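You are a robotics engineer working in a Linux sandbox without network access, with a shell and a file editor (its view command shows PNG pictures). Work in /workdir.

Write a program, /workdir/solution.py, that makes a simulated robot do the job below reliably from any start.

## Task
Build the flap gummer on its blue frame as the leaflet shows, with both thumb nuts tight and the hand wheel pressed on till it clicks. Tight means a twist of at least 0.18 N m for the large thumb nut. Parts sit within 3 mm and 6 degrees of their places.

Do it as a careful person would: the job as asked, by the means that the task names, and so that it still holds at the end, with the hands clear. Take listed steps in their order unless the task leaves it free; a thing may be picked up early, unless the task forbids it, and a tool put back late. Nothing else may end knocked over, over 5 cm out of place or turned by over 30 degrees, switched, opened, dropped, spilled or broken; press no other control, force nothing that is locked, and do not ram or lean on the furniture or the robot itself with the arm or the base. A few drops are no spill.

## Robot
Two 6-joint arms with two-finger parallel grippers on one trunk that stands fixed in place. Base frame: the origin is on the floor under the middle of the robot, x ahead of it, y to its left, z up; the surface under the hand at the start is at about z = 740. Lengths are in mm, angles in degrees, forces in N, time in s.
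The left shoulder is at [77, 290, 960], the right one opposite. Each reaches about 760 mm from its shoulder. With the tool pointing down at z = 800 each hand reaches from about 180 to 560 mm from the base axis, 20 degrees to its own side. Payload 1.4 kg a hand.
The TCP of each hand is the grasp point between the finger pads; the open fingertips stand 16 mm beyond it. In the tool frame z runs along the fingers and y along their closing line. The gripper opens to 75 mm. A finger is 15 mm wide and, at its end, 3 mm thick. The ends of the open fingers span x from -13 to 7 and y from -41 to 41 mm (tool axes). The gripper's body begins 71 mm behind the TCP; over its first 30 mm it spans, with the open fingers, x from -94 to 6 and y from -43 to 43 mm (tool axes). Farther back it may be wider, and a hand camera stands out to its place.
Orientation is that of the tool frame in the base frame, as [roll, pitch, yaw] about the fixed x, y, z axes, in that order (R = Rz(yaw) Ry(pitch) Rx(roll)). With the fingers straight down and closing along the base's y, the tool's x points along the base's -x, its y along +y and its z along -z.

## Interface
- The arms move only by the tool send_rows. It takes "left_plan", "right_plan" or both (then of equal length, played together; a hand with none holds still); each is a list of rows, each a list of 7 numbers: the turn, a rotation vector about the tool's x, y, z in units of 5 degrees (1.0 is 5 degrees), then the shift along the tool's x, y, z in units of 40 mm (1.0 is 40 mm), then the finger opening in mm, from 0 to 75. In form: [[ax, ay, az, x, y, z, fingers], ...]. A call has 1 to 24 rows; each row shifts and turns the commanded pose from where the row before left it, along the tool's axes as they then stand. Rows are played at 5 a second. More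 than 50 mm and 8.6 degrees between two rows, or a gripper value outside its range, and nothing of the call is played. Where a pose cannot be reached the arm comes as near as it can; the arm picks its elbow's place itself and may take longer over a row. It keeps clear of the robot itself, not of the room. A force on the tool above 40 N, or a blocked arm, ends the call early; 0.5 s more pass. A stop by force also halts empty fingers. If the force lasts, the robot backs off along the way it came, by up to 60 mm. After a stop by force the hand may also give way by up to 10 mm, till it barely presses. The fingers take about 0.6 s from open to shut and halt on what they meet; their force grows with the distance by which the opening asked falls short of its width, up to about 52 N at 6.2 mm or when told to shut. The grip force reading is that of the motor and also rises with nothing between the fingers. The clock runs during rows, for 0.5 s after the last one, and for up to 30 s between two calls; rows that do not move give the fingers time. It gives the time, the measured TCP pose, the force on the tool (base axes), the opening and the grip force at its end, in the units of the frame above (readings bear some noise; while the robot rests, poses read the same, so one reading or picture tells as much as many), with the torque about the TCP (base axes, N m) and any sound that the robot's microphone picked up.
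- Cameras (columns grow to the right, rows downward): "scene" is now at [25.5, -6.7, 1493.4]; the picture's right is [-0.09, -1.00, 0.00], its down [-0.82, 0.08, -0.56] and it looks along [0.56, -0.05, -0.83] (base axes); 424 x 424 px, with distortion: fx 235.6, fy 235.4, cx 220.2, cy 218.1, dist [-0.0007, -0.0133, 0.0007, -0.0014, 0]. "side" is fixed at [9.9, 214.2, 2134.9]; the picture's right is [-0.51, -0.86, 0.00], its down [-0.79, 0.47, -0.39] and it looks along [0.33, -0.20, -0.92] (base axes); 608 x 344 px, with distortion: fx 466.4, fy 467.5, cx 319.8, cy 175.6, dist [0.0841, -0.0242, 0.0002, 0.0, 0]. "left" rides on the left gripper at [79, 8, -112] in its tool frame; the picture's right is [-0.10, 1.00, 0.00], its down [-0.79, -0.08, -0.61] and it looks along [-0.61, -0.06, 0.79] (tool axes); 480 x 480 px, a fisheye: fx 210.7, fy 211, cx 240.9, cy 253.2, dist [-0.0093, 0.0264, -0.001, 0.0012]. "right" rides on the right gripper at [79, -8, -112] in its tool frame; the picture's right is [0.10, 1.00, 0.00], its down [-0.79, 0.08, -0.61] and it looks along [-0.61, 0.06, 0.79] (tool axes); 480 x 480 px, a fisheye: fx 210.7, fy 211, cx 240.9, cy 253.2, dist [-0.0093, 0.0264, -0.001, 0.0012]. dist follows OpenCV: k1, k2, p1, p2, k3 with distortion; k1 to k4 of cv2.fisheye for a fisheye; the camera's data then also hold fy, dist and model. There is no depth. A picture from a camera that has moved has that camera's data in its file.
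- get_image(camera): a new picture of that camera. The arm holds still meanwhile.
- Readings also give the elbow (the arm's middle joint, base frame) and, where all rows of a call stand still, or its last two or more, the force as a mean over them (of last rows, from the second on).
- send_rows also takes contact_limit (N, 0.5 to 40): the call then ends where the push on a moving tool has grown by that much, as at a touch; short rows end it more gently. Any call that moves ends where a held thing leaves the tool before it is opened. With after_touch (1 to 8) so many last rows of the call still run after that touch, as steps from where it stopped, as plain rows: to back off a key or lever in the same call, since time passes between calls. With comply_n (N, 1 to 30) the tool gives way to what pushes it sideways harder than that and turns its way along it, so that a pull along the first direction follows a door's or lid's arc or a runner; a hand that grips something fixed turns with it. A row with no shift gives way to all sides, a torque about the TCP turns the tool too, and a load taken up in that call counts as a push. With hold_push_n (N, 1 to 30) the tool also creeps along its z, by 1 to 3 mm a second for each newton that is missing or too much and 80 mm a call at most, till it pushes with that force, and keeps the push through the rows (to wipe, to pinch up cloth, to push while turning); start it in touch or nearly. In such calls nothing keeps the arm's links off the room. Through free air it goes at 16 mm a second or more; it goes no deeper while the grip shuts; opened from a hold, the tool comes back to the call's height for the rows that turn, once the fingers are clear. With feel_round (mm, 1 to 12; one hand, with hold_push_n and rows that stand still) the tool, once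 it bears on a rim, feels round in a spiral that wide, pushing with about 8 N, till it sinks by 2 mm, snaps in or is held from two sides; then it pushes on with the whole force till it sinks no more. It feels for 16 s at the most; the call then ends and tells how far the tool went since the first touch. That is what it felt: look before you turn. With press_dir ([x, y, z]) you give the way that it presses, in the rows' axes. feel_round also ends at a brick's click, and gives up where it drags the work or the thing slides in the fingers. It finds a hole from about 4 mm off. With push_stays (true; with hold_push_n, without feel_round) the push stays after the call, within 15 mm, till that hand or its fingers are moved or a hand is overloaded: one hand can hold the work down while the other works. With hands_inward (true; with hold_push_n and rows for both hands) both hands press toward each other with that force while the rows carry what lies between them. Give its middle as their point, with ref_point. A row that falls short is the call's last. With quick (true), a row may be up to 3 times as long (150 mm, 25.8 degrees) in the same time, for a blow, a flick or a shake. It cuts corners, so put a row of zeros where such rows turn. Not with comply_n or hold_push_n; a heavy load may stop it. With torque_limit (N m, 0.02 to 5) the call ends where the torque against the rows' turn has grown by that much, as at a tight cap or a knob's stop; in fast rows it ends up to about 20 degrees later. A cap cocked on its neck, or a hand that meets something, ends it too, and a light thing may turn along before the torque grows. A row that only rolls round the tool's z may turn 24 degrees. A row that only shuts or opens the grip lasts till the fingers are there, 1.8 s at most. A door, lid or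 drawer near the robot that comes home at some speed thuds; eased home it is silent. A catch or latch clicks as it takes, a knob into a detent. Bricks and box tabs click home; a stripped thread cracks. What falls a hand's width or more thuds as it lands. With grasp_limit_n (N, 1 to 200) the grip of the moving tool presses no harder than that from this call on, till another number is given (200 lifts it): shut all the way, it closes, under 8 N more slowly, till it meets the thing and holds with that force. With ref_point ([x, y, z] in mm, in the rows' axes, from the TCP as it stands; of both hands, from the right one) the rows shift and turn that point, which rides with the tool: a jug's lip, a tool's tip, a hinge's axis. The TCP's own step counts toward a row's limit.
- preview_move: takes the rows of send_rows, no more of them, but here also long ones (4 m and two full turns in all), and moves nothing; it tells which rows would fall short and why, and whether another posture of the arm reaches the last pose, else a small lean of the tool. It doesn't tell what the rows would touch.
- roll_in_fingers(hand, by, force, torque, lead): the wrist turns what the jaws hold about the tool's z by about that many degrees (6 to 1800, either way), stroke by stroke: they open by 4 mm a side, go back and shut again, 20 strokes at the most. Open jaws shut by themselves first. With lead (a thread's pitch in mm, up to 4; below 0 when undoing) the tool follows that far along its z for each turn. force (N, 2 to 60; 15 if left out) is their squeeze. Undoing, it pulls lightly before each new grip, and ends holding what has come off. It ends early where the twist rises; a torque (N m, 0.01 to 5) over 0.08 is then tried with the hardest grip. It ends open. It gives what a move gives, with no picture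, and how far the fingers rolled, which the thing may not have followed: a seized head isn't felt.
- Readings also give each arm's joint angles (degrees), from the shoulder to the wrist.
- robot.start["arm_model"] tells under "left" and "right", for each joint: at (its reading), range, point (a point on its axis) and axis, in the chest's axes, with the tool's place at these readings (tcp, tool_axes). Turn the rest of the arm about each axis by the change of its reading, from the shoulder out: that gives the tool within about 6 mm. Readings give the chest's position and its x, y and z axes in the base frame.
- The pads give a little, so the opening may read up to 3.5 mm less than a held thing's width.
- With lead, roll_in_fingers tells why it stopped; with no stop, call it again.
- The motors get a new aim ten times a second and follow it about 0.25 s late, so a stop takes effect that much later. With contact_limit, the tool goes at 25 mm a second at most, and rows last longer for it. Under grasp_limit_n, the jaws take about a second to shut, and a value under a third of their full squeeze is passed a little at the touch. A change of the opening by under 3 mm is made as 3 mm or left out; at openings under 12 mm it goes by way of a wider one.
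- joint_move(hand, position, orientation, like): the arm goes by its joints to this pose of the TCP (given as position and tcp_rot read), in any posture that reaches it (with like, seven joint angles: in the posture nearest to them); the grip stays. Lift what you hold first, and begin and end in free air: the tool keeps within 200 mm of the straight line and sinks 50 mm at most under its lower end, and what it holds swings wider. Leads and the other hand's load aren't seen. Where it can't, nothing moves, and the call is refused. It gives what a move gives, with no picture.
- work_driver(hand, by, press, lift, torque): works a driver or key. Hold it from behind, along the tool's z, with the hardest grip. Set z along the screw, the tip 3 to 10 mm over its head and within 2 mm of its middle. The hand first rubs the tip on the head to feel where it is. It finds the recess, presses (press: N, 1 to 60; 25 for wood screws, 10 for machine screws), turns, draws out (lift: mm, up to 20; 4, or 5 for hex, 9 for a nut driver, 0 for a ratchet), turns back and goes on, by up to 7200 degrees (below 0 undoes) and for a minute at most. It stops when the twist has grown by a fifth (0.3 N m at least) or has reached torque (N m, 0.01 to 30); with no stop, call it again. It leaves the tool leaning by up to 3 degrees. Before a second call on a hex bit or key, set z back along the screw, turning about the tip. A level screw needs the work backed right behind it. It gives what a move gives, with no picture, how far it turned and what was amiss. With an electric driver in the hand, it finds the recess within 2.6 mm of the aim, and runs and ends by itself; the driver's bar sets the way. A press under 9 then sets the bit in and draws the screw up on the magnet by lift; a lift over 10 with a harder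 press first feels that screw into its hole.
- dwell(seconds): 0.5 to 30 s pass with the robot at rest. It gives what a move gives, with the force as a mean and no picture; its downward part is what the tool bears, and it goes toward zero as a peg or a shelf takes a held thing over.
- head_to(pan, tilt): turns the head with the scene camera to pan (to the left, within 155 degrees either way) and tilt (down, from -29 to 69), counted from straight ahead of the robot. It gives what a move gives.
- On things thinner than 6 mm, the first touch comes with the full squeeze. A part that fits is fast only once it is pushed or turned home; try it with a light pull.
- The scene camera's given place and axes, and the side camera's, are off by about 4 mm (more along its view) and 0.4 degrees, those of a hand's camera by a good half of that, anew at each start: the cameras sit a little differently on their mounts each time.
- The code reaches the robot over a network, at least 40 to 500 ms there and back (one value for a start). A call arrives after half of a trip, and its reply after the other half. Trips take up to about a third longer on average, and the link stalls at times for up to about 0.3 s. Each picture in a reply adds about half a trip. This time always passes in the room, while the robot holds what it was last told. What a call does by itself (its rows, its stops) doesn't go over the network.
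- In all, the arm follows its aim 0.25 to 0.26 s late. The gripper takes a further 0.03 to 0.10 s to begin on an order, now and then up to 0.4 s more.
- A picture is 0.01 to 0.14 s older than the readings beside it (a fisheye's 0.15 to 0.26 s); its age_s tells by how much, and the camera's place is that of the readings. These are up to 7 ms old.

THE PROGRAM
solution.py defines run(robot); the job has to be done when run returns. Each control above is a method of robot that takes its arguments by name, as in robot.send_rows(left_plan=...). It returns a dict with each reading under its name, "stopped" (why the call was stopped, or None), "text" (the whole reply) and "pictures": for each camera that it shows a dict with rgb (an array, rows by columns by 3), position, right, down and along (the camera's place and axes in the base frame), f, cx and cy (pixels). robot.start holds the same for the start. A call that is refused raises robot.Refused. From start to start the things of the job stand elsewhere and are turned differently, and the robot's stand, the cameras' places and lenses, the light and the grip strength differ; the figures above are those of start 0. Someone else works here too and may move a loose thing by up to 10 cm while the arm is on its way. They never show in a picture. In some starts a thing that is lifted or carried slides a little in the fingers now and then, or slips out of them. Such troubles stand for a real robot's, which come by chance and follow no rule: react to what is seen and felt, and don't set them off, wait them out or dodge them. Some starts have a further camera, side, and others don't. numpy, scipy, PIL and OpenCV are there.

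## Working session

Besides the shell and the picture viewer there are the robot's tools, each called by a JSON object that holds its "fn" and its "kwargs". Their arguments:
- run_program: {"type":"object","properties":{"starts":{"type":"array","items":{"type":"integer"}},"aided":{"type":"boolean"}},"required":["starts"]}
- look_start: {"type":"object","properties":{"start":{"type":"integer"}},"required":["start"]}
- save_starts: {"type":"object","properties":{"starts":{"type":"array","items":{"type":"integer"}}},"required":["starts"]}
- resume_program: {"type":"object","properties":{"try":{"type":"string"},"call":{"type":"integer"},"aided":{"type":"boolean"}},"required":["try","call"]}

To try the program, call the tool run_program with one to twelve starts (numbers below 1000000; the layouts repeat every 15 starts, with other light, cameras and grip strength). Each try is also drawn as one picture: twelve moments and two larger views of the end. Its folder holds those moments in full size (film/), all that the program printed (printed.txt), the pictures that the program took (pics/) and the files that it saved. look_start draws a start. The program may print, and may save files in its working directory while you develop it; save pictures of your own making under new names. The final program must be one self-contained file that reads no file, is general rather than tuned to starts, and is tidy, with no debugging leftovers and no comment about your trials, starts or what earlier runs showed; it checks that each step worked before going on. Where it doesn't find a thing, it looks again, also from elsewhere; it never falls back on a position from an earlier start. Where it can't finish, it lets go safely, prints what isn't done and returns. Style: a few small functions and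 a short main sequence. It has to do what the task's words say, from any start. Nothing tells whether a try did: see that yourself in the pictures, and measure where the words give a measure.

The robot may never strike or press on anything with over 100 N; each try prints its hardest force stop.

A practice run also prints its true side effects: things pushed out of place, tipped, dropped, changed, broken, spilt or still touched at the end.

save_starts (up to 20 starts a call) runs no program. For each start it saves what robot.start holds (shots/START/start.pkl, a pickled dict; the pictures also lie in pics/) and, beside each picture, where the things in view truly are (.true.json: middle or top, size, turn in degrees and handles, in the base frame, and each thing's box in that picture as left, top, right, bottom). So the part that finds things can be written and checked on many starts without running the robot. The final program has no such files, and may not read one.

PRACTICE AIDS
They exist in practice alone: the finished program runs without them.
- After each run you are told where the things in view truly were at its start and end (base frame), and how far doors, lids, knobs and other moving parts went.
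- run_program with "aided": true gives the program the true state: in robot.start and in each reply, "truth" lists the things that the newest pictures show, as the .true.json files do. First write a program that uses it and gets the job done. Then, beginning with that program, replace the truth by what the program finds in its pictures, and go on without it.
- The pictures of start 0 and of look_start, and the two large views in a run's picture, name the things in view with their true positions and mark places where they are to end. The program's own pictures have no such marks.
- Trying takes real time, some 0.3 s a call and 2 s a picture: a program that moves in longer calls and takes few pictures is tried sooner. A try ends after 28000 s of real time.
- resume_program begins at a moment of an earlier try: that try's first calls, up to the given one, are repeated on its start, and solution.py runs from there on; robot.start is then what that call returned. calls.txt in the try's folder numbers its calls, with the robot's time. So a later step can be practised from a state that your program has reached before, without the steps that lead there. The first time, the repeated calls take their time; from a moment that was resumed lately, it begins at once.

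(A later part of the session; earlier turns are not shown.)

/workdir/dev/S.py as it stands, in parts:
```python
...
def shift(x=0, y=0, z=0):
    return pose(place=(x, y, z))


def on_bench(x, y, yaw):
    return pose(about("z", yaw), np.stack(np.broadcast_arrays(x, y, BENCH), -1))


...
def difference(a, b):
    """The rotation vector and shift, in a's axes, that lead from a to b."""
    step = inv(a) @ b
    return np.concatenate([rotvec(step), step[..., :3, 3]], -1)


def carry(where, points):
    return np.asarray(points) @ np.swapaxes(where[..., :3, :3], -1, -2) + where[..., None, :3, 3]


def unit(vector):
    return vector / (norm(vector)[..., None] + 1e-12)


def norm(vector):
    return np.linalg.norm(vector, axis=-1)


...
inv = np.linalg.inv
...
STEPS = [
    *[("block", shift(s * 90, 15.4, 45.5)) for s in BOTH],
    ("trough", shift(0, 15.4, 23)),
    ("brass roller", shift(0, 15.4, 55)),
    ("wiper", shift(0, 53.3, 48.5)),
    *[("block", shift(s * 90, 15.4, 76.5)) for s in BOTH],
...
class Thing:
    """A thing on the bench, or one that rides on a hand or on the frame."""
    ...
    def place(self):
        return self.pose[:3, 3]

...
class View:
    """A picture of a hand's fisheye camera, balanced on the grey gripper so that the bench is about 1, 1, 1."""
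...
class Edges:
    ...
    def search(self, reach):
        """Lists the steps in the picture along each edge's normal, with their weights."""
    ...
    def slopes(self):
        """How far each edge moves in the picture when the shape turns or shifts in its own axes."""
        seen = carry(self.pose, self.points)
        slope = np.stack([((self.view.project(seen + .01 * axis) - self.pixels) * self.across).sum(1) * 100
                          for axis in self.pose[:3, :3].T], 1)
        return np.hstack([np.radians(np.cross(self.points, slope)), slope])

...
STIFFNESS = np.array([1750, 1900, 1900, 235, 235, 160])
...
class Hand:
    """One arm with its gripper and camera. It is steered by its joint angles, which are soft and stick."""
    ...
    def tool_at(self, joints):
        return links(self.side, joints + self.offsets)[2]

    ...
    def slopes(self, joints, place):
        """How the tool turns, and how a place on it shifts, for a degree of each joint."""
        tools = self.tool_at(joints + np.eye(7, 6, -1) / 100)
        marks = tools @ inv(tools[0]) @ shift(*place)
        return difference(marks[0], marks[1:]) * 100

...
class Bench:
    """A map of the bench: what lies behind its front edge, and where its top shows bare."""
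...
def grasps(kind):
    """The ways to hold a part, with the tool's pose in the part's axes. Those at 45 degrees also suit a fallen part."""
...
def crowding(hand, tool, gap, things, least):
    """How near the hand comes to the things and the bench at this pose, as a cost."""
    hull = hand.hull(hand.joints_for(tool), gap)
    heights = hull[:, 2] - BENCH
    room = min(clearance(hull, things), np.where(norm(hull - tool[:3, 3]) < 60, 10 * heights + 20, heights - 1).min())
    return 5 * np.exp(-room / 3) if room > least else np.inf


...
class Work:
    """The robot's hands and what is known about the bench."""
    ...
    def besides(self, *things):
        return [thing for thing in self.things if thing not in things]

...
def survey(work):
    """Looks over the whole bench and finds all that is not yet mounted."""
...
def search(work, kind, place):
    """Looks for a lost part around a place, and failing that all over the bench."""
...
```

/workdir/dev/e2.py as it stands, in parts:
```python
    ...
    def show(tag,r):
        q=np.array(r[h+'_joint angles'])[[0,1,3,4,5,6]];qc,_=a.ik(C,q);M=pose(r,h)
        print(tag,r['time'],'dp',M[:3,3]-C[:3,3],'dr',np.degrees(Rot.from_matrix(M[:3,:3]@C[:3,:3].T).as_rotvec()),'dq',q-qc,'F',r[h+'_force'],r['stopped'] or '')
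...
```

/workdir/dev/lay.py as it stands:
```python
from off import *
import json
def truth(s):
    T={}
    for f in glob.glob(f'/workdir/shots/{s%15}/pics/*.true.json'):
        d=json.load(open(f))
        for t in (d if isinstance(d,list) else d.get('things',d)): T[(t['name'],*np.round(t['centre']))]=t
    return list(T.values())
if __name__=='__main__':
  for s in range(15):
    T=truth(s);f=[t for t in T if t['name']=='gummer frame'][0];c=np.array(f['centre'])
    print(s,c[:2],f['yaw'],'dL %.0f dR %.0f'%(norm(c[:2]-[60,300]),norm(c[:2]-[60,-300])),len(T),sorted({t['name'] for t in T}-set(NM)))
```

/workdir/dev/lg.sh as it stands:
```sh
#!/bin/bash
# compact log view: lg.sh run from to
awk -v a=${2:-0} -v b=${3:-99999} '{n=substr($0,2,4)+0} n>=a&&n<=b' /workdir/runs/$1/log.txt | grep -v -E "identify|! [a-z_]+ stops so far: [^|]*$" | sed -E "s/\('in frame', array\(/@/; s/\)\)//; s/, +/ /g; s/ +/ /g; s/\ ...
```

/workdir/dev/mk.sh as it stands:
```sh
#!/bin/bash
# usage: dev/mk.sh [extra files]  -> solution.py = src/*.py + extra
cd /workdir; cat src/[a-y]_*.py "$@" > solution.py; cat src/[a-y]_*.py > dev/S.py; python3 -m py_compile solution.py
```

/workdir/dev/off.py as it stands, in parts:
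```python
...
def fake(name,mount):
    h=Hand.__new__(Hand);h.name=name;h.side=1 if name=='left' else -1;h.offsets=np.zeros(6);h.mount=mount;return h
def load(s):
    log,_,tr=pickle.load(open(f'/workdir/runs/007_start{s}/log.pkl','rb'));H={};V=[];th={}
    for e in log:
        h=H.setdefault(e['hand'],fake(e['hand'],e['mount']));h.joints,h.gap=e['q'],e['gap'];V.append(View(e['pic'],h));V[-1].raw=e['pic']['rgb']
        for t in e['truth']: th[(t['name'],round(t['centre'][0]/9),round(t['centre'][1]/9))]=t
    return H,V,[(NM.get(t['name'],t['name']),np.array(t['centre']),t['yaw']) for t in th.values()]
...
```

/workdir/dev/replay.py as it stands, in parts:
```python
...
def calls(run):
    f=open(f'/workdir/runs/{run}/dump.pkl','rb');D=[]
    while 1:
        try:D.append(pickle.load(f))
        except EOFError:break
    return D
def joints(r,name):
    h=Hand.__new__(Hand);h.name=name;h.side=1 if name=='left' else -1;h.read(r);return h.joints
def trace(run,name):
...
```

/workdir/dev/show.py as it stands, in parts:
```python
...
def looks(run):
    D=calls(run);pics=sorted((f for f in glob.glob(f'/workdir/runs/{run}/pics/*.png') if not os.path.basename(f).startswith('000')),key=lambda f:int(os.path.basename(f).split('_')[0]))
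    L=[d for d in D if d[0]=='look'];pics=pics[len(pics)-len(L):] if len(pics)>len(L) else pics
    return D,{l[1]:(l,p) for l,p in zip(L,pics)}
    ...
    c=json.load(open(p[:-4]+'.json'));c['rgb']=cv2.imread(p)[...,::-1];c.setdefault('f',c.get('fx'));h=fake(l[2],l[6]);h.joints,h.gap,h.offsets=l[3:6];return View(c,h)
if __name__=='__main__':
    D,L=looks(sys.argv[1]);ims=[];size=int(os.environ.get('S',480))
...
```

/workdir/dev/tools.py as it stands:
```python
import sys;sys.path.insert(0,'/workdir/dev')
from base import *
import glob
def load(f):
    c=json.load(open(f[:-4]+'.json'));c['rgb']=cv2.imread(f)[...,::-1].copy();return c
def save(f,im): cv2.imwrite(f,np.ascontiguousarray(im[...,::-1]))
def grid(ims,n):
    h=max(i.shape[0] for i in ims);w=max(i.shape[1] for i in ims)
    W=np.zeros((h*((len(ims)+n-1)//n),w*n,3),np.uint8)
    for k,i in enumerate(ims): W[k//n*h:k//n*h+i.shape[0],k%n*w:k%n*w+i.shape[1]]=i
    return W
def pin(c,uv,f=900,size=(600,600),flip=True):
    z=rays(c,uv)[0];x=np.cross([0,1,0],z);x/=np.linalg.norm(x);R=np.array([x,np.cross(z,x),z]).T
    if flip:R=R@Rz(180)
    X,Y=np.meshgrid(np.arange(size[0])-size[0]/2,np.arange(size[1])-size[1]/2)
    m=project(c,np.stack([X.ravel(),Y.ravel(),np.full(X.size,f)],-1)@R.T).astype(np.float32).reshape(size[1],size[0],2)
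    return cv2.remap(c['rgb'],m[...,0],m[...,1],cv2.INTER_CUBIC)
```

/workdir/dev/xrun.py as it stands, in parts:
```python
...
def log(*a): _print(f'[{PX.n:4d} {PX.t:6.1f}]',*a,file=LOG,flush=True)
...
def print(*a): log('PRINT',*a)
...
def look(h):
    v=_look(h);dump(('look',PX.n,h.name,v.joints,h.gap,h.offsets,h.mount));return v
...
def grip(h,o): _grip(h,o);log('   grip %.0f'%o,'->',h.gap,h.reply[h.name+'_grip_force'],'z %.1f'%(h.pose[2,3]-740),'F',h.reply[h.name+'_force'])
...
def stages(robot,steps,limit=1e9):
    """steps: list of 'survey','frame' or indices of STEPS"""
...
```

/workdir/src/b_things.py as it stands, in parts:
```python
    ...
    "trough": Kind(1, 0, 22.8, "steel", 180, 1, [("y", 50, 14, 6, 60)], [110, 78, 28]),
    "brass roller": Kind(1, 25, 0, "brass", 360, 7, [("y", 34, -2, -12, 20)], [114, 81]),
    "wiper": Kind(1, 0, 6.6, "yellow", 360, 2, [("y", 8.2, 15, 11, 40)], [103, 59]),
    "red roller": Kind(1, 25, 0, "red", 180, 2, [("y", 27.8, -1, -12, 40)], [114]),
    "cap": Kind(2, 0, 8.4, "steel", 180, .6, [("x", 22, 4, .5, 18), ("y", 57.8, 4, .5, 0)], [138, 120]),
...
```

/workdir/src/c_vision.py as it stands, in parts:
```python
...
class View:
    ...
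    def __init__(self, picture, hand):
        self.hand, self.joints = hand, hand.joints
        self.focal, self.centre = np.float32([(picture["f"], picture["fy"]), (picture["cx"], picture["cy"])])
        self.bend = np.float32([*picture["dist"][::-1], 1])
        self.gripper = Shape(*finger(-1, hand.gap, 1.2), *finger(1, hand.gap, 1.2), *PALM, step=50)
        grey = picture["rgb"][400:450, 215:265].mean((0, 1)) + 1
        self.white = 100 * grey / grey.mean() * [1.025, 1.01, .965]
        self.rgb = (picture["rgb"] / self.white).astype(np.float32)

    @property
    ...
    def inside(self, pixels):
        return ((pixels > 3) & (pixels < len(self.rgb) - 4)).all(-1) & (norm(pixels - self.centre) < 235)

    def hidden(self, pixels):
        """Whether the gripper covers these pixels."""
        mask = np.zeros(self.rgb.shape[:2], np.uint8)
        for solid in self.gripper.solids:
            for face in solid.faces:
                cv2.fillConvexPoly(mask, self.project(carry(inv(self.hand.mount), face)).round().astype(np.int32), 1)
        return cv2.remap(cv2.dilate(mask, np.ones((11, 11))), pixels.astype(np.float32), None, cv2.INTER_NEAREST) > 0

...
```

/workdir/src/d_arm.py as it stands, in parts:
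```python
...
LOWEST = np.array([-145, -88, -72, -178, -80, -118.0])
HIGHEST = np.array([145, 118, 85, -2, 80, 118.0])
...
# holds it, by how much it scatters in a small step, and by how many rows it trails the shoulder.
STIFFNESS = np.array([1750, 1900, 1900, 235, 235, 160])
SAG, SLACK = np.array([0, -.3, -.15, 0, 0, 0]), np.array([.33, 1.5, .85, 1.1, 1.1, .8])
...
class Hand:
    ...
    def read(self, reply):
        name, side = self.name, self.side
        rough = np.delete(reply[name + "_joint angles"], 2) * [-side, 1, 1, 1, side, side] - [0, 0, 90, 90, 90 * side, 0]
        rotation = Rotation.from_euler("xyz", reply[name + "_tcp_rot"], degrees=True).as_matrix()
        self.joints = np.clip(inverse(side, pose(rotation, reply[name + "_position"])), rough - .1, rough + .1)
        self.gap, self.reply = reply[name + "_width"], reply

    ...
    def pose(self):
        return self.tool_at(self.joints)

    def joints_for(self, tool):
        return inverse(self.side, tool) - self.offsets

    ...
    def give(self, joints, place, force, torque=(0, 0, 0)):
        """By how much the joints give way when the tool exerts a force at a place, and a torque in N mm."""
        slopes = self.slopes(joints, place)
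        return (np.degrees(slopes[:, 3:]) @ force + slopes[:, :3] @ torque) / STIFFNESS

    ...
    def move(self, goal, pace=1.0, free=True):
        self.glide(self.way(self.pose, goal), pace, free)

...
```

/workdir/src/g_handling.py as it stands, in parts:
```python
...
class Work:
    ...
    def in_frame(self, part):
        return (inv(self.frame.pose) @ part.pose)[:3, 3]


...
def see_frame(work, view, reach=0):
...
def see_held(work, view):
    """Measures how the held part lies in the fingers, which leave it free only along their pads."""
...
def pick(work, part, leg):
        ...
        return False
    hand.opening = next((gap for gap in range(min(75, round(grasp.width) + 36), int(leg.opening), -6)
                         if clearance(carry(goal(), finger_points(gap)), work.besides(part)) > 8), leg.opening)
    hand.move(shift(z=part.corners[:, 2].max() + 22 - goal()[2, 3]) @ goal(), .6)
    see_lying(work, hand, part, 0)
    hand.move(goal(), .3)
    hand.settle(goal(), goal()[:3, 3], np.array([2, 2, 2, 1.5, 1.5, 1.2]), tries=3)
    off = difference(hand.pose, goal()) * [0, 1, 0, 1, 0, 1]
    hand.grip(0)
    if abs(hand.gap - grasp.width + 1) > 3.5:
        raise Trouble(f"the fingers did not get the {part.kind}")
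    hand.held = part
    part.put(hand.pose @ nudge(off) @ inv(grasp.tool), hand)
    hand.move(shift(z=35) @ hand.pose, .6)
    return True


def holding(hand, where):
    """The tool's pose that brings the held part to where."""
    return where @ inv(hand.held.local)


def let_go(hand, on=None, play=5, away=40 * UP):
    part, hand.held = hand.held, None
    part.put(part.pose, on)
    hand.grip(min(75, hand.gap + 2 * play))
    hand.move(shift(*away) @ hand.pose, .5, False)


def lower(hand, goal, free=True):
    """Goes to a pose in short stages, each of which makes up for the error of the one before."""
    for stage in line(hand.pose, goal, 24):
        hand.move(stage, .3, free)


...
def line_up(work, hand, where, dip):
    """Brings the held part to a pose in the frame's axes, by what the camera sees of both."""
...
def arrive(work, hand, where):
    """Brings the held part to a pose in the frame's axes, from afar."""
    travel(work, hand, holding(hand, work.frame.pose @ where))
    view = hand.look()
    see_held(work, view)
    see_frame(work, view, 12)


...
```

View /tmp/o.png

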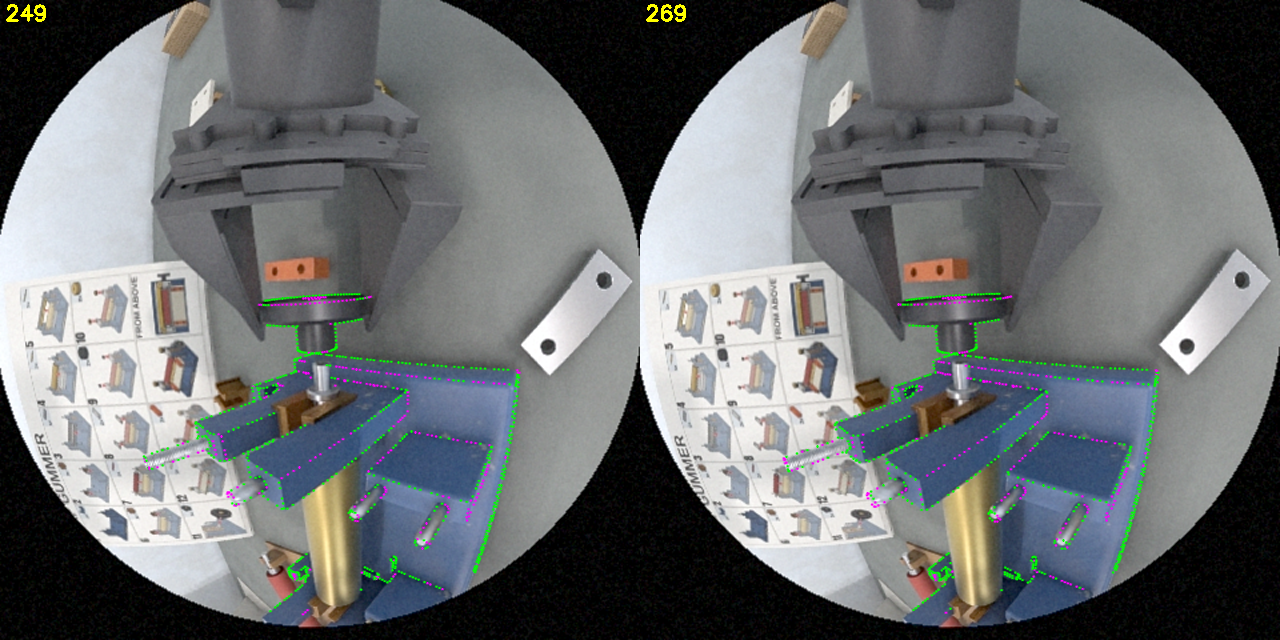

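```bash
cd /workdir; cat > dev/path.py <<'EOF'
# path.py RUN from to: held part's pose in the frame after each call
from replay import *
import sys
np.set_printoptions(precision=1)
D=calls(sys.argv[1]);lo,hi=int(sys.argv[2]),int(sys.argv[3]);fr=loc=None
for d in D:
    if d[0]=='fit':
        h=fake(d[2],d[6]);h.offsets=d[5]
        if d[7]=='frame': fr=d[9]
        else: loc=inv(h.tool_at(d[3]))@d[9]
    if d[0]=='call' and lo<=d[1]<=hi and d[2]!='get_image':
        r=d[4];q=joints(r,h.name);p=inv(fr)@h.tool_at(q)@loc
        print(d[1],p[:3,3],'z',np.degrees(p[:3,2]),'F',np.array(r[h.name+'_force'])@fr[:3,:3],'q',q,r['stopped'] and 'STOP' or '')
EOF
OMP_NUM_THREADS=1 ./py dev/path.py 017_start54 249 278;OMP_NUM_THREADS=1 ./py dev/path.py 017_start54 370 379
```

```text
250 [123.8  15.7  54.2] z [57.3 -1.5  0.9] F [-5.7 -1.7  0.7] q [-16.3  82.1 -53.   -3.1  53.6  -3.2] 
251 [122.4  15.2  53.5] z [57.3 -1.5  0.5] F [-1.2 -0.1 -0.8] q [-16.3  82.1 -52.6  -3.1  53.6  -3.3] 
252 [123.7  15.   54.7] z [57.3 -2.2  0. ] F [ 3.4  2.6 -1.2] q [-16.6  82.1 -52.3  -3.2  54.3  -3.3] 
253 [125.   14.9  55.4] z [57.3 -2.3  0.2] F [-3.6 -1.1  0. ] q [-16.7  82.1 -52.6  -3.1  54.3  -3.3] 
254 [117.7  13.1  49.1] z [57.3  0.2  1.7] F [ 0.6  0.5 -1.5] q [-15.8  81.2 -50.5  -4.3  52.7  -1.8] 
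255 [106.   17.8  52.6] z [57.3  0.5 -0.1] F [ 5.7  3.2 -1. ] q [-14.6  79.9 -47.3  -5.1  53.7  -2.7] 
256 [103.9  18.2  52.8] z [57.3  0.1  0.4] F [ 3.8  1.3 -0. ] q [-14.5  77.9 -43.7  -7.9  53.7  -3.6] 
257 [102.9  18.3  52.5] z [57.3  0.2  0.9] F [ 9.   1.2 -0.4] q [-14.4  77.  -42.1  -9.2  53.7  -3.6] 
258 [102.3  18.7  52.2] z [57.3  0.2  0.7] F [10.1  0.8  0.1] q [-14.3  77.3 -42.4  -8.9  53.7  -3.7] 
259 [101.9  19.   52.2] z [57.3  0.3  0.7] F [16.4  1.3  0.5] q [-14.2  77.2 -42.2  -9.1  53.9  -3.5] 
260 [101.1  19.7  51.8] z [57.3  0.2  0.6] F [15.9 -1.   0.6] q [-14.2  77.2 -41.9  -9.4  54.2  -3.5] 
261 [100.8  20.8  51.5] z [57.3  0.2  0.6] F [20.3 -1.   2.8] q [-14.1  77.2 -41.9  -9.6  54.4  -3.5] 
262 [108.4  16.3  53.3] z [57.3  0.4 -0.5] F [7.6 4.  0.1] q [-14.9  81.  -49.5  -3.2  53.4  -2.5] 
263 [126.6  16.8  49.1] z [57.2 -0.2  3.7] F [ 2.8  1.2 -2.8] q [-16.4  82.  -52.5  -5.   54.8   0.6] 
265 [124.9  14.8  54.2] z [57.2 -2.3  0.6] F [ 3.2  1.6 -1.6] q [-16.5  81.8 -52.1  -3.8  53.8  -3.7] 
266 [123.8  13.6  53.2] z [57.2 -2.4  0. ] F [ 1.9  0.8 -1.5] q [-16.6  81.9 -51.7  -3.7  54.   -3.7] 
267 [123.8  13.6  51.5] z [57.3 -1.2  1.6] F [ 4.5  1.8 -1.6] q [-16.2  81.9 -52.6  -3.6  52.3  -3.7] 
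268 [125.   15.   55.1] z [57.3 -2.1  0.8] F [ 0.2  0.4 -0.6] q [-16.4  81.9 -52.6  -3.4  53.6  -3.6] 
270 [123.9  15.7  55.9] z [57.3 -2.1  0.4] F [-0.7  0.6 -1.2] q [-16.4  81.8 -52.3  -3.5  54.   -3.6] 
271 [118.1  15.2  54.9] z [57.3 -0.7  1. ] F [-4.3 -3.1 -0.8] q [-15.8  80.7 -50.   -4.4  53.8  -2.3] 
272 [117.   15.7  56. ] z [57.3 -0.9  1.3] F [ 9.8  2.1 -0.9] q [-15.6  79.5 -48.   -5.8  53.6  -3.1] 
273 [116.1  15.8  55.5] z [57.3 -1.2  1.4] F [ 5.  -1.1 -0.2] q [-15.7  78.5 -45.8  -7.5  54.   -3.2] 
274 [115.5  16.4  55.3] z [57.3 -1.   1.5] F [ 8.7 -0.6  0.5] q [-15.5  78.5 -46.   -7.4  54.   -3.2] 
275 [114.9  18.4  53.9] z [57.3 -1.   1.7] F [11.5 -1.7  0.1] q [-15.3  78.5 -45.7  -8.2  54.2  -3.4] 
276 [114.3  18.8  53.2] z [57.2 -0.8  2.2] F [11.8 -2.4  1.3] q [-15.2  78.  -44.9  -9.   54.   -3.4] 
277 [104.1  22.2  50.6] z [57.3  0.2  1.3] F [ 1.6  1.6 -0.1] q [-14.   77.9 -43.5  -9.5  54.2  -3.6] STOP
278 [104.4  21.9  50.4] z [57.3  0.2  1.3] F [ 3.1  1.7 -0. ] q [-14.   78.  -43.6  -9.4  54.2  -3.6] 
370 [124.5  16.   53.4] z [57.3  0.9 -0.7] F [-2.4 -0.9 -0.6] q [-16.5  49.2   2.5 -61.4  46.8 -28.7] 
371 [124.   15.2  53.6] z [57.3  0.9 -0.9] F [-0.6  0.3 -0.3] q [-16.6  49.2   2.5 -61.   46.8 -28.6] 
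372 [119.5  17.8  55.5] z [57.3 -0.4  0.6] F [ 0.1 -0.1 -0.6] q [-16.   46.5   7.1 -66.5  46.4 -31.2] 
373 [113.8  15.1  54.7] z [57.3 -0.3  0.7] F [ 2.1 -0.8 -0.9] q [-15.7  45.6   8.7 -66.8  45.6 -31.3] 
374 [111.9  16.9  54.5] z [57.3 -0.7  1.1] F [ 5.6 -1.4 -0.7] q [-15.6  44.9  10.5 -69.5  46.  -32.2] 
375 [110.7  15.1  54.3] z [57.3 -0.8  1.9] F [ 6.2 -2.3 -1.5] q [-15.3  44.1  11.2 -69.4  44.7 -32.2] 
376 [109.9  17.1  54.5] z [57.3 -0.2  0.7] F [12.8 -0.5  0.5] q [-15.3  45.2   9.8 -68.1  45.8 -31.8] 
377 [109.3  16.1  55. ] z [57.3 -0.3  1.2] F [15.1 -1.7 -1.2] q [-15.2  44.6  10.5 -68.5  45.3 -31.9] 
378 [107.1  16.2  54.5] z [57.3 -0.2  0.9] F [15.6 -1.7 -1.4] q [-15.1  44.6  10.7 -68.5  45.4 -32. ] 
379 [104.6  15.6  53.4] z [57.3 -0.1  0.5] F [18.2 -2.8 -1.4] q [-15.   44.7  11.  -68.4  45.4 -32. ] 
```

```bash
cd /workdir; grep -i -c -E "click|sound" runs/017_start54/log.txt; grep -E "^\[ 277" runs/017_start54/log.txt | cut -c100-600; ls v | tr '\n' ' '; cat > /tmp/z.py <<'EOF'
from show import *
from tools import pin
D,L=looks('017_start54');ims=[]
for n in (249,369,383):
    n=max(k for k in L if k<=n);im=cv2.imread(L[n][1])[...,::-1][::-1,::-1];ims.append(cv2.resize(im[205:325,190:290],None,fx=5,fy=5,interpolation=cv2.INTER_CUBIC))
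save('/tmp/o.png',grid(ims,3))
EOF
OMP_NUM_THREADS=1 ./py /tmp/z.py; dev/lg.sh 017_start54 362 408 | grep -E "fit"
```

```text
2
the force on the tool passed its limit at 40 N (the readings are from after the stop); the commanded pose is now the measured one
a.png b.png sides0.png sides1.png sides2.png 363 fit wheel 0.43 moved [-0.2 2.8 0 1.7 -0.1 0.7] @[3.3 100.4 3.9 95.6 -24.6 51.2] 
363 fit wheel 0.43 moved [-0.2 2.9 0 0.3 -0.2 -3.9] @[3.2 100.5 3.9 95.7 -24.4 51] 
363 fit wheel 0.37 moved [1 1.4 0 -1.1 -0.1 3.4] @[4.5 99.9 2.4 94.1 -27.1 55.1] 
363 fit wheel 0.44 moved [0.9 3.8 0 -2.8 -0.2 2.2] @[3.6 101.9 3.6 95.4 -24.5 51] 
363 fit wheel 0.25 moved [-0.9 1.1 0 2.4 0 -2.9] @[8 88.4 -1.9 91.2 -21.5 47.6] 
363 fit wheel 0.39 moved [0.3 1 0 -2.1 0.2 0.9] @[-14.9 108.1 -1.9 98.7 -28.4 57] 
363 fit frame 0.51 moved [-0.3 0 0.6 -0.1 0.9 -0.3] z 3.8 
368 fit wheel 0.67 moved [0 1.9 0 -1 0.2 -0.1] @[-0.8 90.8 1.8 122.8 17.1 55.6] 
368 fit frame 0.51 moved [-0.4 -0.1 0 2.2 -3.2 -0] z 3.7 
381 fit wheel 0.69 moved [-0.3 0.5 0 -1 -0.2 -0.2] @[0.3 91.1 1.1 125.1 18 56.2] 
381 fit frame 0.51 moved [0.1 0 -0.1 0.3 0.2 0.1] z 3.8 
395 fit wheel 0.68 moved [-0.1 0.8 0 0.4 0 0.2] @[-0.1 90.8 1.4 125.8 17.1 55.9] 
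395 fit frame 0.51 moved [-0.2 0.1 0.2 -0.6 -0.4 -0.2] z 3.6 
398 fit wheel 0.68 moved [0.2 -0.2 0 -0.1 0 -0] @[-0.4 91.2 0.6 124.1 13.9 55.5] 
398 fit frame 0.50 moved [0.1 0 -0.1 0 -0.2 0.1] z 3.7 
```

View /tmp/o.png

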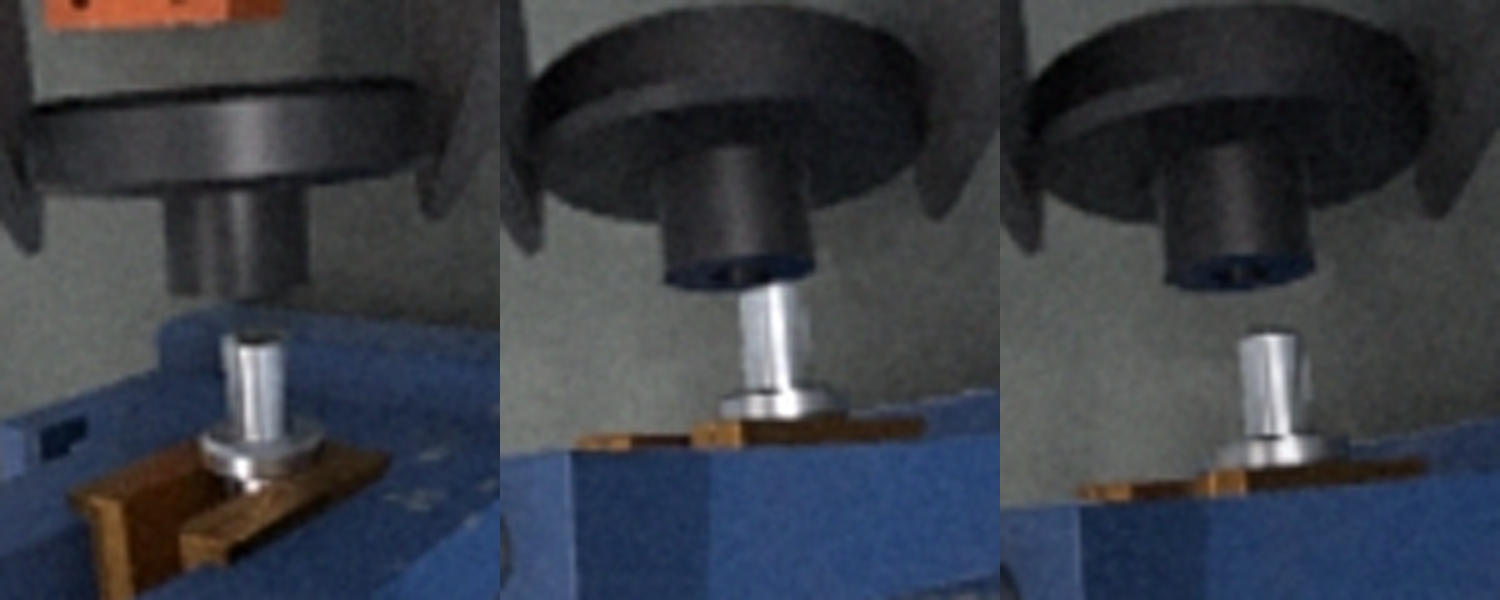

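```bash
cd /workdir; cat > /tmp/k.py <<'EOF'
from replay import *
R=[]
for run in ['017_start54','017_start16','017_start20','017_start26','017_start22']:
  for name in('left','right'):
    h=fake(name,np.eye(4))
    for n,fn,A,q,r in trace(run,name):
        if r['stopped']: continue
        sl=h.slopes(q,h.tool_at(q)[:3,3]);tau=-(np.degrees(sl[:,3:])@r[name+'_force']+sl[:,:3]@np.array(r[name+'_wrist_torque'])*1000)
        d=A[-1]-q
        if np.abs(d).max()>4: R.append((int(run[-2:]),n,*d,*tau))
R=np.array(R);np.set_printoptions(precision=1)
for j in range(6):
    d,t=R[:,2+j],R[:,8+j];print(j,np.polyfit(d,t,1),np.std(t-np.polyval(np.polyfit(d,t,1),d)))
for r in R:
    if r[0]==54 and r[1] in(104,105,261,276,377,378,379,407) or r[0]==26 and r[1]==148: print(r[:8],r[8:]/STIFFNESS)
EOF
OMP_NUM_THREADS=1 ./py /tmp/k.py
```

```text
0 [1343.2  -65.1] 545.7782387006878
1 [691.7 742.8] 935.3057836206546
2 [1141.5  850.8] 831.6309805362814
3 [173.  -33.9] 426.87690644721937
4 [176.6   2.3] 186.65563208218467
5 [162.6  -1.3] 86.25314553991687
[ 54.  104.    3.5   1.    3.1  17.7  13.3  -0.7] [ 2.8  0.5  2.2 12.4  9.9 -1.5]
[ 54.  105.    3.9   0.4   3.7  18.6  15.   -1.4] [ 3.   0.7  2.6 14.6 10.4 -1.2]
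[ 54.  261.    4.9   1.9   2.3   7.6  -0.2  -0.2] [ 4.   1.9  2.   7.5 -0.6  0.6]
[ 54.  276.    4.    1.4   1.8   7.    0.1  -0. ] [ 2.6  1.   1.1  4.3  0.4 -0.2]
[ 54.  377.    4.    1.5   2.9  13.2   8.4  -0.8] [ 3.   0.8  2.1  9.1  6.4 -0.8]
[ 54.  378.    4.8   1.8   3.4  16.6  10.2  -0.8] [ 3.1  0.8  2.2 10.1  6.8 -1.5]
[ 54.  379.    5.6   2.1   4.   19.8  11.8  -0.9] [ 3.8  1.   2.5 11.3  8.  -1.6]
[ 54.  407.    5.5   1.7   4.6  19.9  11.6  -0.8] [ 4.3  1.1  3.2 14.4  9.3 -0.7]
[ 26.  148.   -1.3   1.    4.   24.6  -2.5  -3.4] [-1.   1.1  3.  18.8 -0.8 -3.3]
```

```bash
cd /workdir; python3 - <<'EOF'
import re
p='src/d_arm.py';s=open(p).read()
s=s.replace("STIFFNESS = np.array([1750, 1900, 1900, 235, 235, 160])","STIFFNESS = np.array([1400, 1400, 1400, 175, 175, 175])")
open(p,'w').write(s)
p='src/b_things.py';s=open(p).read()
s=s.replace('"brass", 360, 7,','"brass", 360, 5.3,').replace('"yellow", 360, 2,','"yellow", 360, 1.5,').replace('"red", 180, 2,','"red", 180, 1.5,')
open(p,'w').write(s)
p='src/g_handling.py';s=open(p).read()
s=s.replace("""    hand.grip(0)
    if abs(hand.gap - grasp.width + 1) > 3.5:""","""    hand.grip(grasp.width - 3 if part.kind == "buffer" else 0)
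    if abs(hand.gap - grasp.width + 1) > 3.5 or hand.reply[hand.name + "_grip_force"] < 4:""")
open(p,'w').write(s)
EOF
cat > dev/x6.py <<'EOF'
exec(open('/workdir/dev/x5.py').read().split('def run')[0])
_seat=seat_station
def seat_station(work,kind,where,things):
    st=_seat(work,kind,where,things)
    if kind=='wheel':
        for side,h in enumerate(work.hands):
            for i,j in zip(*np.nonzero(np.isfinite(st.costs[side,0]))):
                q=h.joints_for(st.tools[0,i,j]);g=h.give(q,where[:3,3],-34*where[:3,2])
                st.costs[side,0,i,j]+=np.inf if (q+g>HIGHEST).any() or (q+g<LOWEST).any() else norm(g)/5
    return st
def press_on(work,hand,seat):
    wheel,frame=hand.held,work.frame
    arrive(work, hand, shift(32, 0, 12) @ seat)
    lower(hand, holding(hand, frame.pose @ shift(19) @ seat))
    line_up(work, hand, shift(17) @ seat, False)
    for k in range(6):
        line_up(work, hand, shift(14-2*k) @ seat, False);log('WHEEL',work.in_frame(wheel),hand.reply[hand.name+'_force'])
        if work.in_frame(wheel)[0]<115: break
    for force in (4,8,12,16,20,24,28,32,36):
        out = work.in_frame(wheel)[0] - seat[0, 3]
        hand.lead = hand.give(hand.joints, wheel.place, -force * frame.pose[:3, 0])
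        hand.move(holding(hand, frame.pose @ shift(out-2) @ seat), .1, False);txt=hand.reply['text'];a=work.in_frame(wheel)
        v=hand.look();see_held(work,v);see_frame(work,v);log('WHEEL',force,a,work.in_frame(wheel))
        if 'click' in txt: break
    hand.lead=np.zeros(6);hand.grip(0)
    let_go(hand, frame, 8, frame.pose[:3, :3] @ [30, 0, 30])
def run(robot):
    stages(robot,[14,8,10,12])
EOF
dev/mk.sh dev/xrun.py dev/x6.py; sed -n 215,218p runs/017_start54/calls.txt; grep CHECKPOINT runs/017_start54/log.txt; ls data/ck | grep ^54
```

```text
215 452.2 s send_rows
216 452.6 s get_image
217 457.8 s send_rows
218 459.1 s joint_move
[  95  173.2] CHECKPOINT frame
[ 113  221.8] CHECKPOINT 0
[ 148  301.0] CHECKPOINT 1
[ 191  399.6] CHECKPOINT 3
[ 216  452.2] CHECKPOINT 14
54_173.2.pkl
54_221.8.pkl
54_301.0.pkl
54_399.6.pkl
54_452.2.pkl
```

{"fn": "resume_program", "kwargs": {"try": "017_start54", "call": 216, "aided": true}}

```text
start 54: the program ran to its end; ended at 453 s after 0 calls; force stops 0; side effects: none; picture: runs/018_start54/film.png
truly, at the start (base frame, mm): gummer frame middle [423.0, 399.0, 809.0], turned -45.0 degrees; bearing block middle [255.0, 387.0, 756.0], turned -144.0 degrees; bearing block middle [550.0, 494.0, 756.0], turned -164.0 degrees; bearing block middle [280.0, 260.0, 756.0], turned 89.0 degrees; bearing block middle [491.0, 544.0, 756.0], turned -136.0 degrees; brass gumming roller middle [263.0, 629.0, 766.0], turned -112.0 degrees; red pressure roller middle [286.0, 706.0, 766.0], turned -112.0 degrees; paste trough middle [153.0, 540.0, 751.0], turned -56.0 degrees; wiper bar middle [37.0, 510.0, 751.0], turned 133.0 degrees; feed table middle [792.0, 302.0, 757.0], turned -48.0 degrees; guide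 fence middle [552.0, 338.0, 748.0], turned 129.0 degrees; cap plate middle [400.0, 245.0, 744.0], turned 179.0 degrees; rubber buffer middle [476.0, 56.0, 745.0], turned -151.0 degrees; guide fence middle [688.0, 77.0, 748.0], turned -90.0 degrees; cap plate middle [625.0, 171.0, 744.0], turned 63.0 degrees; rubber buffer middle [513.0, 263.0, 745.0], turned 66.0 degrees
truly, at the end (base frame, mm): gummer frame middle [383.0, 409.0, 809.0], turned -47.0 degrees; bearing block middle [454.0, 352.0, 802.0], turned -48.0 degrees; bearing block middle [550.0, 494.0, 756.0], turned -164.0 degrees; bearing block middle [280.0, 260.0, 756.0], turned 89.0 degrees; bearing block middle [333.0, 485.0, 802.0], turned 132.0 degrees; brass gumming roller middle [399.0, 413.0, 796.0], turned -138.0 degrees; red pressure roller middle [286.0, 706.0, 766.0], turned -112.0 degrees; paste trough middle [153.0, 540.0, 751.0], turned -56.0 degrees; wiper bar middle [37.0, 510.0, 751.0], turned 133.0 degrees; feed table middle [792.0, 302.0, 757.0], turned -48.0 degrees; guide fence middle [552.0, 338.0, 748.0], turned 129.0 degrees; cap plate middle [400.0, 245.0, 744.0], turned 179.0 degrees; rubber buffer middle [476.0, 56.0, 745.0], turned -151.0 degrees; guide fence middle [688.0, 77.0, 748.0], turned -90.0 degrees; cap plate middle [625.0, 171.0, 744.0], turned 63.0 degrees; rubber buffer middle [513.0, 263.0, 745.0], turned 66.0 degrees
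END Trouble('the wheel is out of reach')
```

```bash
cd /workdir; cat > dev/ck.py <<'EOF'
from off import *
import gzip
def load_ck(name):
    st=pickle.load(gzip.open(f'/workdir/data/ck/{name}.pkl','rb'))
    w=Work.__new__(Work);w.hands=[];w.things=[];w.__dict__.update(st['more']);w.bench=Bench.__new__(Bench);w.bench.__dict__=st['bench']
    for d in st['hands']:
        h=Hand.__new__(Hand);h.__dict__.update(d);h.held=None;w.hands.append(h)
    for k,local,on in st['things']:
        t=Thing(k,local);w.things.append(t);w.frame=w.things[0]
        if on: t.on=w.frame
    return w
def yawof(p): return np.r_[p[:2,3],np.degrees(np.arctan2(p[1,0],p[0,0]))].round()
def showleg(l): return f"{l.hand.name[0]} w{l.grasp.width} t{np.degrees(np.arccos(-l.grasp.tool[2,2])):.0f} c{l.grasp.cost:.0f} {l.source[:2,3].round()}>{l.target[:2,3].round()}"
EOF
cat > /tmp/a.py <<'EOF'
from ck import *
np.set_printoptions(precision=0)
w=load_ck('54_452.2');where=w.frame.pose@dict(STEPS)['wheel'];part=[t for t in w.loose if t.kind=='wheel'][0]
st=seat_station(w,'wheel',where,w.besides(part));print(where[:3,3],part.place)
for side,h in enumerate(w.hands):
    for i,j in zip(*np.nonzero(np.isfinite(st.costs[side,0]))):
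        t=st.tools[0,i,j];q=h.joints_for(t);g=h.give(q,where[:3,3],-30*where[:3,2])
        if i%2==0 and abs(st.grasps[j].tool[2,2])>.6: print(h.name,i,np.degrees(np.arccos(-st.grasps[j].tool[2,2])).round(),q,g,'%.0f'%crowding(h,t,60,st.things,-2))
EOF
OMP_NUM_THREADS=1 ./py /tmp/a.py | head -40
```

```text
[460. 335. 796.] [589. 421. 740.]
left 2 53.0 [-14.  71. -38. -11.  42. -17.] [ 7.  3.  4. 24.  5. -0.] 0
left 2 53.0 [-15.  67. -35. -10.  42. -15.] [ 7.  3.  5. 27.  5. -0.] 0
```

```bash
cd /workdir; cat > /tmp/k.py <<'EOF'
from replay import *
import re
np.set_printoptions(precision=1);R=[]
for run in ['017_start54','017_start16','017_start20','017_start26','017_start22']:
  for name in('left','right'):
    h=fake(name,np.eye(4));T=trace(run,name)
    for (_,_,_,q0,_),(n,fn,A,q,r) in zip(T,T[1:]):
        if fn!='send_rows': continue
        st=r['stopped'];k=int(re.search(r'row (\d+)',st).group(1))-1 if st else len(A)-2
        if st and 'blocked' in st:
            print(run,n,'rows',len(A),k);
            for i in (k-2,k): d=difference(h.tool_at(q),h.tool_at(A[i]));print('   ',A[i]-q,A[i]-q0,'%.0f deg %.0f mm'%(norm(d[:3]),norm(d[3:])))
        elif not st and len(A)>2:
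            d=difference(h.tool_at(q),h.tool_at(A[k]));R.append((norm(d[3:]),norm(d[:3]),int(run[-2:]),n,*(A[k]-q)))
R=np.array(R);print(R[np.argsort(-R[:,0])[:6]]);print(R[np.argsort(-R[:,1])[:3]])
EOF
OMP_NUM_THREADS=1 ./py /tmp/k.py
```

```text
017_start16 182 rows 8 7
    [ 7.7 -0.8  3.5 18.9 13.4  2. ] [ 7.6 -4.6 10.2 13.  11.5 -1.1] 26 deg 138 mm
    [ 7.2  1.2  2.5 19.8 14.3  2.8] [ 7.1 -2.5  9.2 13.9 12.5 -0.3] 28 deg 136 mm
017_start16 224 rows 11 10
    [ 6.8 -0.7  3.  19.  13.2  2.4] [ 7.1 -4.5 10.2 14.  13.3 -0.2] 26 deg 132 mm
    [ 6.2  1.4  1.6 20.  14.2  3.1] [ 6.5 -2.4  8.8 15.1 14.3  0.5] 27 deg 131 mm
017_start16 289 rows 8 7
    [ 8.1 -0.9  3.6 18.4 15.6  5.3] [ 8.6 -3.7  7.9 14.1 13.   4.7] 28 deg 143 mm
    [ 7.6  0.9  3.  19.5 16.5  4.3] [ 8.1 -1.9  7.3 15.2 14.   3.8] 29 deg 145 mm
017_start22 105 rows 10 9
    [ 2.8 -0.7  4.1 23.6  7.7 -2.9] [ 3.5 -3.3  8.9 19.4  6.9 -3.1] 28 deg 129 mm
    [ 2.3  1.2  2.9 24.8  8.9 -2.1] [ 2.9 -1.3  7.6 20.6  8.1 -2.2] 30 deg 130 mm
017_start22 119 rows 10 9
    [ 3.1 -1.   4.5 23.7  7.6 -3.2] [ 3.5 -3.2  8.8 19.7  6.9 -3.3] 28 deg 131 mm
    [ 2.5  0.9  3.6 24.6  8.8 -2.3] [ 3.  -1.4  7.8 20.6  8.2 -2.4] 30 deg 133 mm
017_start22 136 rows 8 7
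    [ 3.2 -1.5  4.  25.8  9.4 -4.1] [ 4.2 -4.   8.1 23.6  8.4 -5.9] 30 deg 138 mm
    [ 2.6  0.5  3.4 25.8 10.6 -3.2] [ 3.6 -2.   7.5 23.6  9.6 -5. ] 32 deg 139 mm
017_start22 151 rows 9 8
    [ 2.7 -1.2  4.4 25.1 10.8 -4.5] [ 3.3 -4.   8.9 21.7 10.4 -4.4] 30 deg 139 mm
    [ 2.1  0.8  3.5 26.   9.3 -3.6] [ 2.7 -2.1  7.9 22.6  9.  -3.5] 32 deg 138 mm
017_start22 169 rows 8 7
    [ 3.  -1.4  4.7 25.9 11.4 -5.1] [ 3.7 -3.6  7.9 24.3 11.1 -5.5] 31 deg 145 mm
    [ 2.5  0.5  3.8 25.1 10.  -4.3] [ 3.1 -1.7  7.  23.4  9.6 -4.7] 31 deg 137 mm
017_start22 185 rows 9 8
    [ 3.4 -0.8  4.9 26.  12.  -3.6] [ 3.9 -3.1  8.2 23.9 11.6 -4. ] 32 deg 143 mm
    [ 2.9  1.1  3.9 25.  10.8 -2.9] [ 3.4 -1.1  7.3 22.8 10.4 -3.3] 32 deg 134 mm
[[137.5  30.   22.  135.    3.1  -1.3   3.9  25.5  10.6  -4.5]
 [133.5  28.9  22.  134.    3.   -1.4   4.3  24.   10.5  -4.5]
 [131.9  28.5  22.  168.    2.6  -1.3   4.6  23.   10.8  -4. ]
 [128.2  28.7  22.  184.    3.1  -1.    4.7  22.6  11.1  -2.9]
 [127.1  27.1  22.  150.    2.5  -1.2   4.7  22.7   7.2  -3.2]
 [126.4  24.3  16.  288.    6.8  -0.9   3.2  17.1  13.3   3.5]]
[[125.3  33.   54.  379.    6.2   2.1   5.2  21.7  13.5  -0.9]
 [116.8  32.   54.  393.    5.6   1.9   4.   21.8  13.2  -1.7]
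 [137.5  30.   22.  135.    3.1  -1.3   3.9  25.5  10.6  -4.5]]
```

```bash
cd /workdir
cat > dev/t_sv2.py <<'EOF'
# offline survey on a run's recorded pictures: t_sv2.py RUN...
from show import *
import S,resource,sys
def replay(run):
    D,L=looks(run);ns=sorted(L);H={};V=[]
    wn=[d for d in D if d[0]=='world'][0]
    for n in ns:
        if n>wn[1]: break
        l,p=L[n];h=H.setdefault(l[2],fake(l[2],l[6]));h.joints,h.gap=l[3:5];h.shoulder=np.array([60,300*h.side,960])
        V.append((l,p))
    def view(l,p):
        c=json.load(open(p[:-4]+'.json'));c['rgb']=cv2.imread(p)[...,::-1];c.setdefault('f',c.get('fx'));h=H[l[2]];h.joints,h.gap=l[3:5];return View(c,h)
    w=Work.__new__(Work);w.hands=[H['left'],H['right']];w.frame=Thing('frame',on_bench(0,0,0));w.things=[w.frame];w.disturbed=False
    it=iter(V[:24]);S.glance=lambda *a:view(*next(it));asked=[]
    def look_at(w,place):
        asked.append(place[:2].round());c=[(norm((H[l[2]].tool_at(l[3])[:3,3]-place)[:2]),i) for i,(l,p) in enumerate(V[24:])]
        return [view(*V[24+i]) for d,i in sorted(c)[:2] if d<230]
    S.look_at=look_at;survey(w);return w,wn[2],asked
if __name__=='__main__':
  for run in sys.argv[1:]:
    t0=time.process_time()
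    if os.environ.get('P'):
        import cProfile,pstats;pr=cProfile.Profile();w,old,asked=pr.runcall(replay,run);pstats.Stats(pr).sort_stats('cumtime').print_stats(22)
    else: w,old,asked=replay(run)
    bad=[(t.kind,t.place.round()) for t in w.things if min([norm(t.place-p[:3,3]) for k,p,_ in old if k==t.kind]+[99])>8]
    print(run,'cpu %.0f'%(time.process_time()-t0),'MB',resource.getrusage(0).ru_maxrss//1000,len(w.things),'differ',bad,'looks',len(asked),flush=True)
EOF
OMP_NUM_THREADS=1 P=1 ./py dev/t_sv2.py 017_start26 | cut -c1-130 | grep -v "^$" | sed 's#/workdir/dev/##'
```

```text
         20670564 function calls (20617033 primitive calls) in 56.699 seconds
   Ordered by: cumulative time
   List reduced from 543 to 22 due to restriction <22>
   ncalls  tottime  percall  cumtime  percall filename:lineno(function)
        1    0.002    0.002   56.699   56.699 t_sv2.py:4(replay)
        1    0.001    0.001   56.690   56.690 S.py:1422(survey)
      354    0.006    0.000   44.275    0.125 S.py:774(examine)
106967/53758    0.065    0.000   32.772    0.001 {built-in method builtins.sorted}
     2987    0.035    0.000   28.124    0.009 S.py:780(<genexpr>)
     2639    0.077    0.000   27.920    0.011 S.py:473(slide)
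       91    0.003    0.000   27.516    0.302 S.py:815(confirm)
     4560    0.910    0.000   24.599    0.005 S.py:406(__init__)
        1    0.000    0.000   24.491   24.491 S.py:1403(look_closer)
       24    0.002    0.000   24.057    1.002 S.py:822(identify)
      582    0.274    0.000   16.556    0.028 S.py:493(refine)
      938    0.003    0.000   16.128    0.017 {built-in method builtins.max}
      913    0.005    0.000   16.125    0.018 S.py:783(<genexpr>)
        1    0.006    0.006   14.320   14.320 S.py:833(sightings)
        1    0.001    0.001   13.337   13.337 S.py:1393(find_frame)
        1    0.001    0.001   12.637   12.637 S.py:799(frame_fits)
     2633    0.059    0.000   12.621    0.005 S.py:464(best_slide)
   210787   11.228    0.000   11.228    0.000 {method 'reduce' of 'numpy.ufunc' objects}
     4553    0.708    0.000   10.889    0.002 S.py:435(contrast)
    75520    0.124    0.000   10.834    0.000 S.py:361(pose)
    75538    0.101    0.000   10.713    0.000 S.py:568(tool_at)
    75538    1.132    0.000   10.612    0.000 S.py:522(links)
017_start26 cpu 57 MB 422 21 differ [] looks 1
```

```bash
cd /workdir; ./py - <<'EOF'
from ed import sub
sub('c_vision.py','''        self.rgb = (picture["rgb"] / self.white).astype(np.float32)
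''','''        self.raw = picture["rgb"]

    @property
    @functools.lru_cache(5)
    def rgb(self):
        return np.float32(self.raw / self.white)
''','len(self.rgb) - 4','len(self.raw) - 4','np.zeros(self.rgb.shape[:2], np.uint8)','np.zeros(self.raw.shape[:2], np.uint8)')
EOF
dev/mk.sh; export OMP_NUM_THREADS=1; ./py dev/t_sv2.py 017_start26; cat > /tmp/l.py <<'EOF'
from off import *
from lay import truth
for s in range(15):
    f=[t for t in truth(s) if t['name']=='gummer frame'][0];F=on_bench(*f['centre'][:2],f['yaw']);o=[]
    for p in ((-90,35,0),(90,35,0),(125,15,0)):
        c=carry(F,p)[0,:2];d=[c-[60,y] for y in(300,-300)];i=np.argmin(norm(np.array(d)));o.append('%.0f'%norm(d[i]))
    print(s,f['centre'][:2],f['yaw'],o,'wheel facing',[f"{norm(x):.0f}/{np.degrees(np.arccos(-unit(x)@F[:2,0])):.0f}" for x in d])
EOF
./py /tmp/l.py
```

```text
017_start26 cpu 31 MB 300 21 differ [] looks 1
0 [578.0, 40.0] -84.0 ['568', '617', '588'] wheel facing ['667/131', '588/74']
1 [585.0, -46.0] 86.0 ['512', '557', '564'] wheel facing ['564/71', '643/130']
2 [538.0, -224.0] 160.0 ['551', '389', '370'] wheel facing ['610/34', '370/36']
3 [546.0, -4.0] 13.0 ['486', '618', '658'] wheel facing ['658/144', '693/164']
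4 [538.0, -131.0] -70.0 ['549', '550', '538'] wheel facing ['762/155', '538/104']
5 [567.0, -58.0] -176.0 ['636', '465', '441'] wheel facing ['541/49', '441/26']
6 [548.0, -88.0] -89.0 ['600', '539', '513'] wheel facing ['720/136', '513/81']
7 [603.0, -186.0] -6.0 ['484', '651', '679'] wheel facing ['826/150', '679/164']
8 [459.0, -14.0] -86.0 ['482', '483', '453'] wheel facing ['608/140', '453/73']
9 [423.0, 399.0] -45.0 ['374', '455', '462'] wheel facing ['462/132', '774/82']
10 [553.0, 26.0] 83.0 ['508', '503', '515'] wheel facing ['515/80', '669/139']
11 [544.0, -111.0] 2.0 ['451', '616', '643'] wheel facing ['724/145', '643/163']
12 [592.0, -6.0] 109.0 ['564', '524', '515'] wheel facing ['515/49', '627/111']
13 [547.0, -9.0] 31.0 ['478', '594', '631'] wheel facing ['631/127', '692/179']
14 [494.0, -136.0] -82.0 ['524', '488', '468'] wheel facing ['727/148', '468/93']
```

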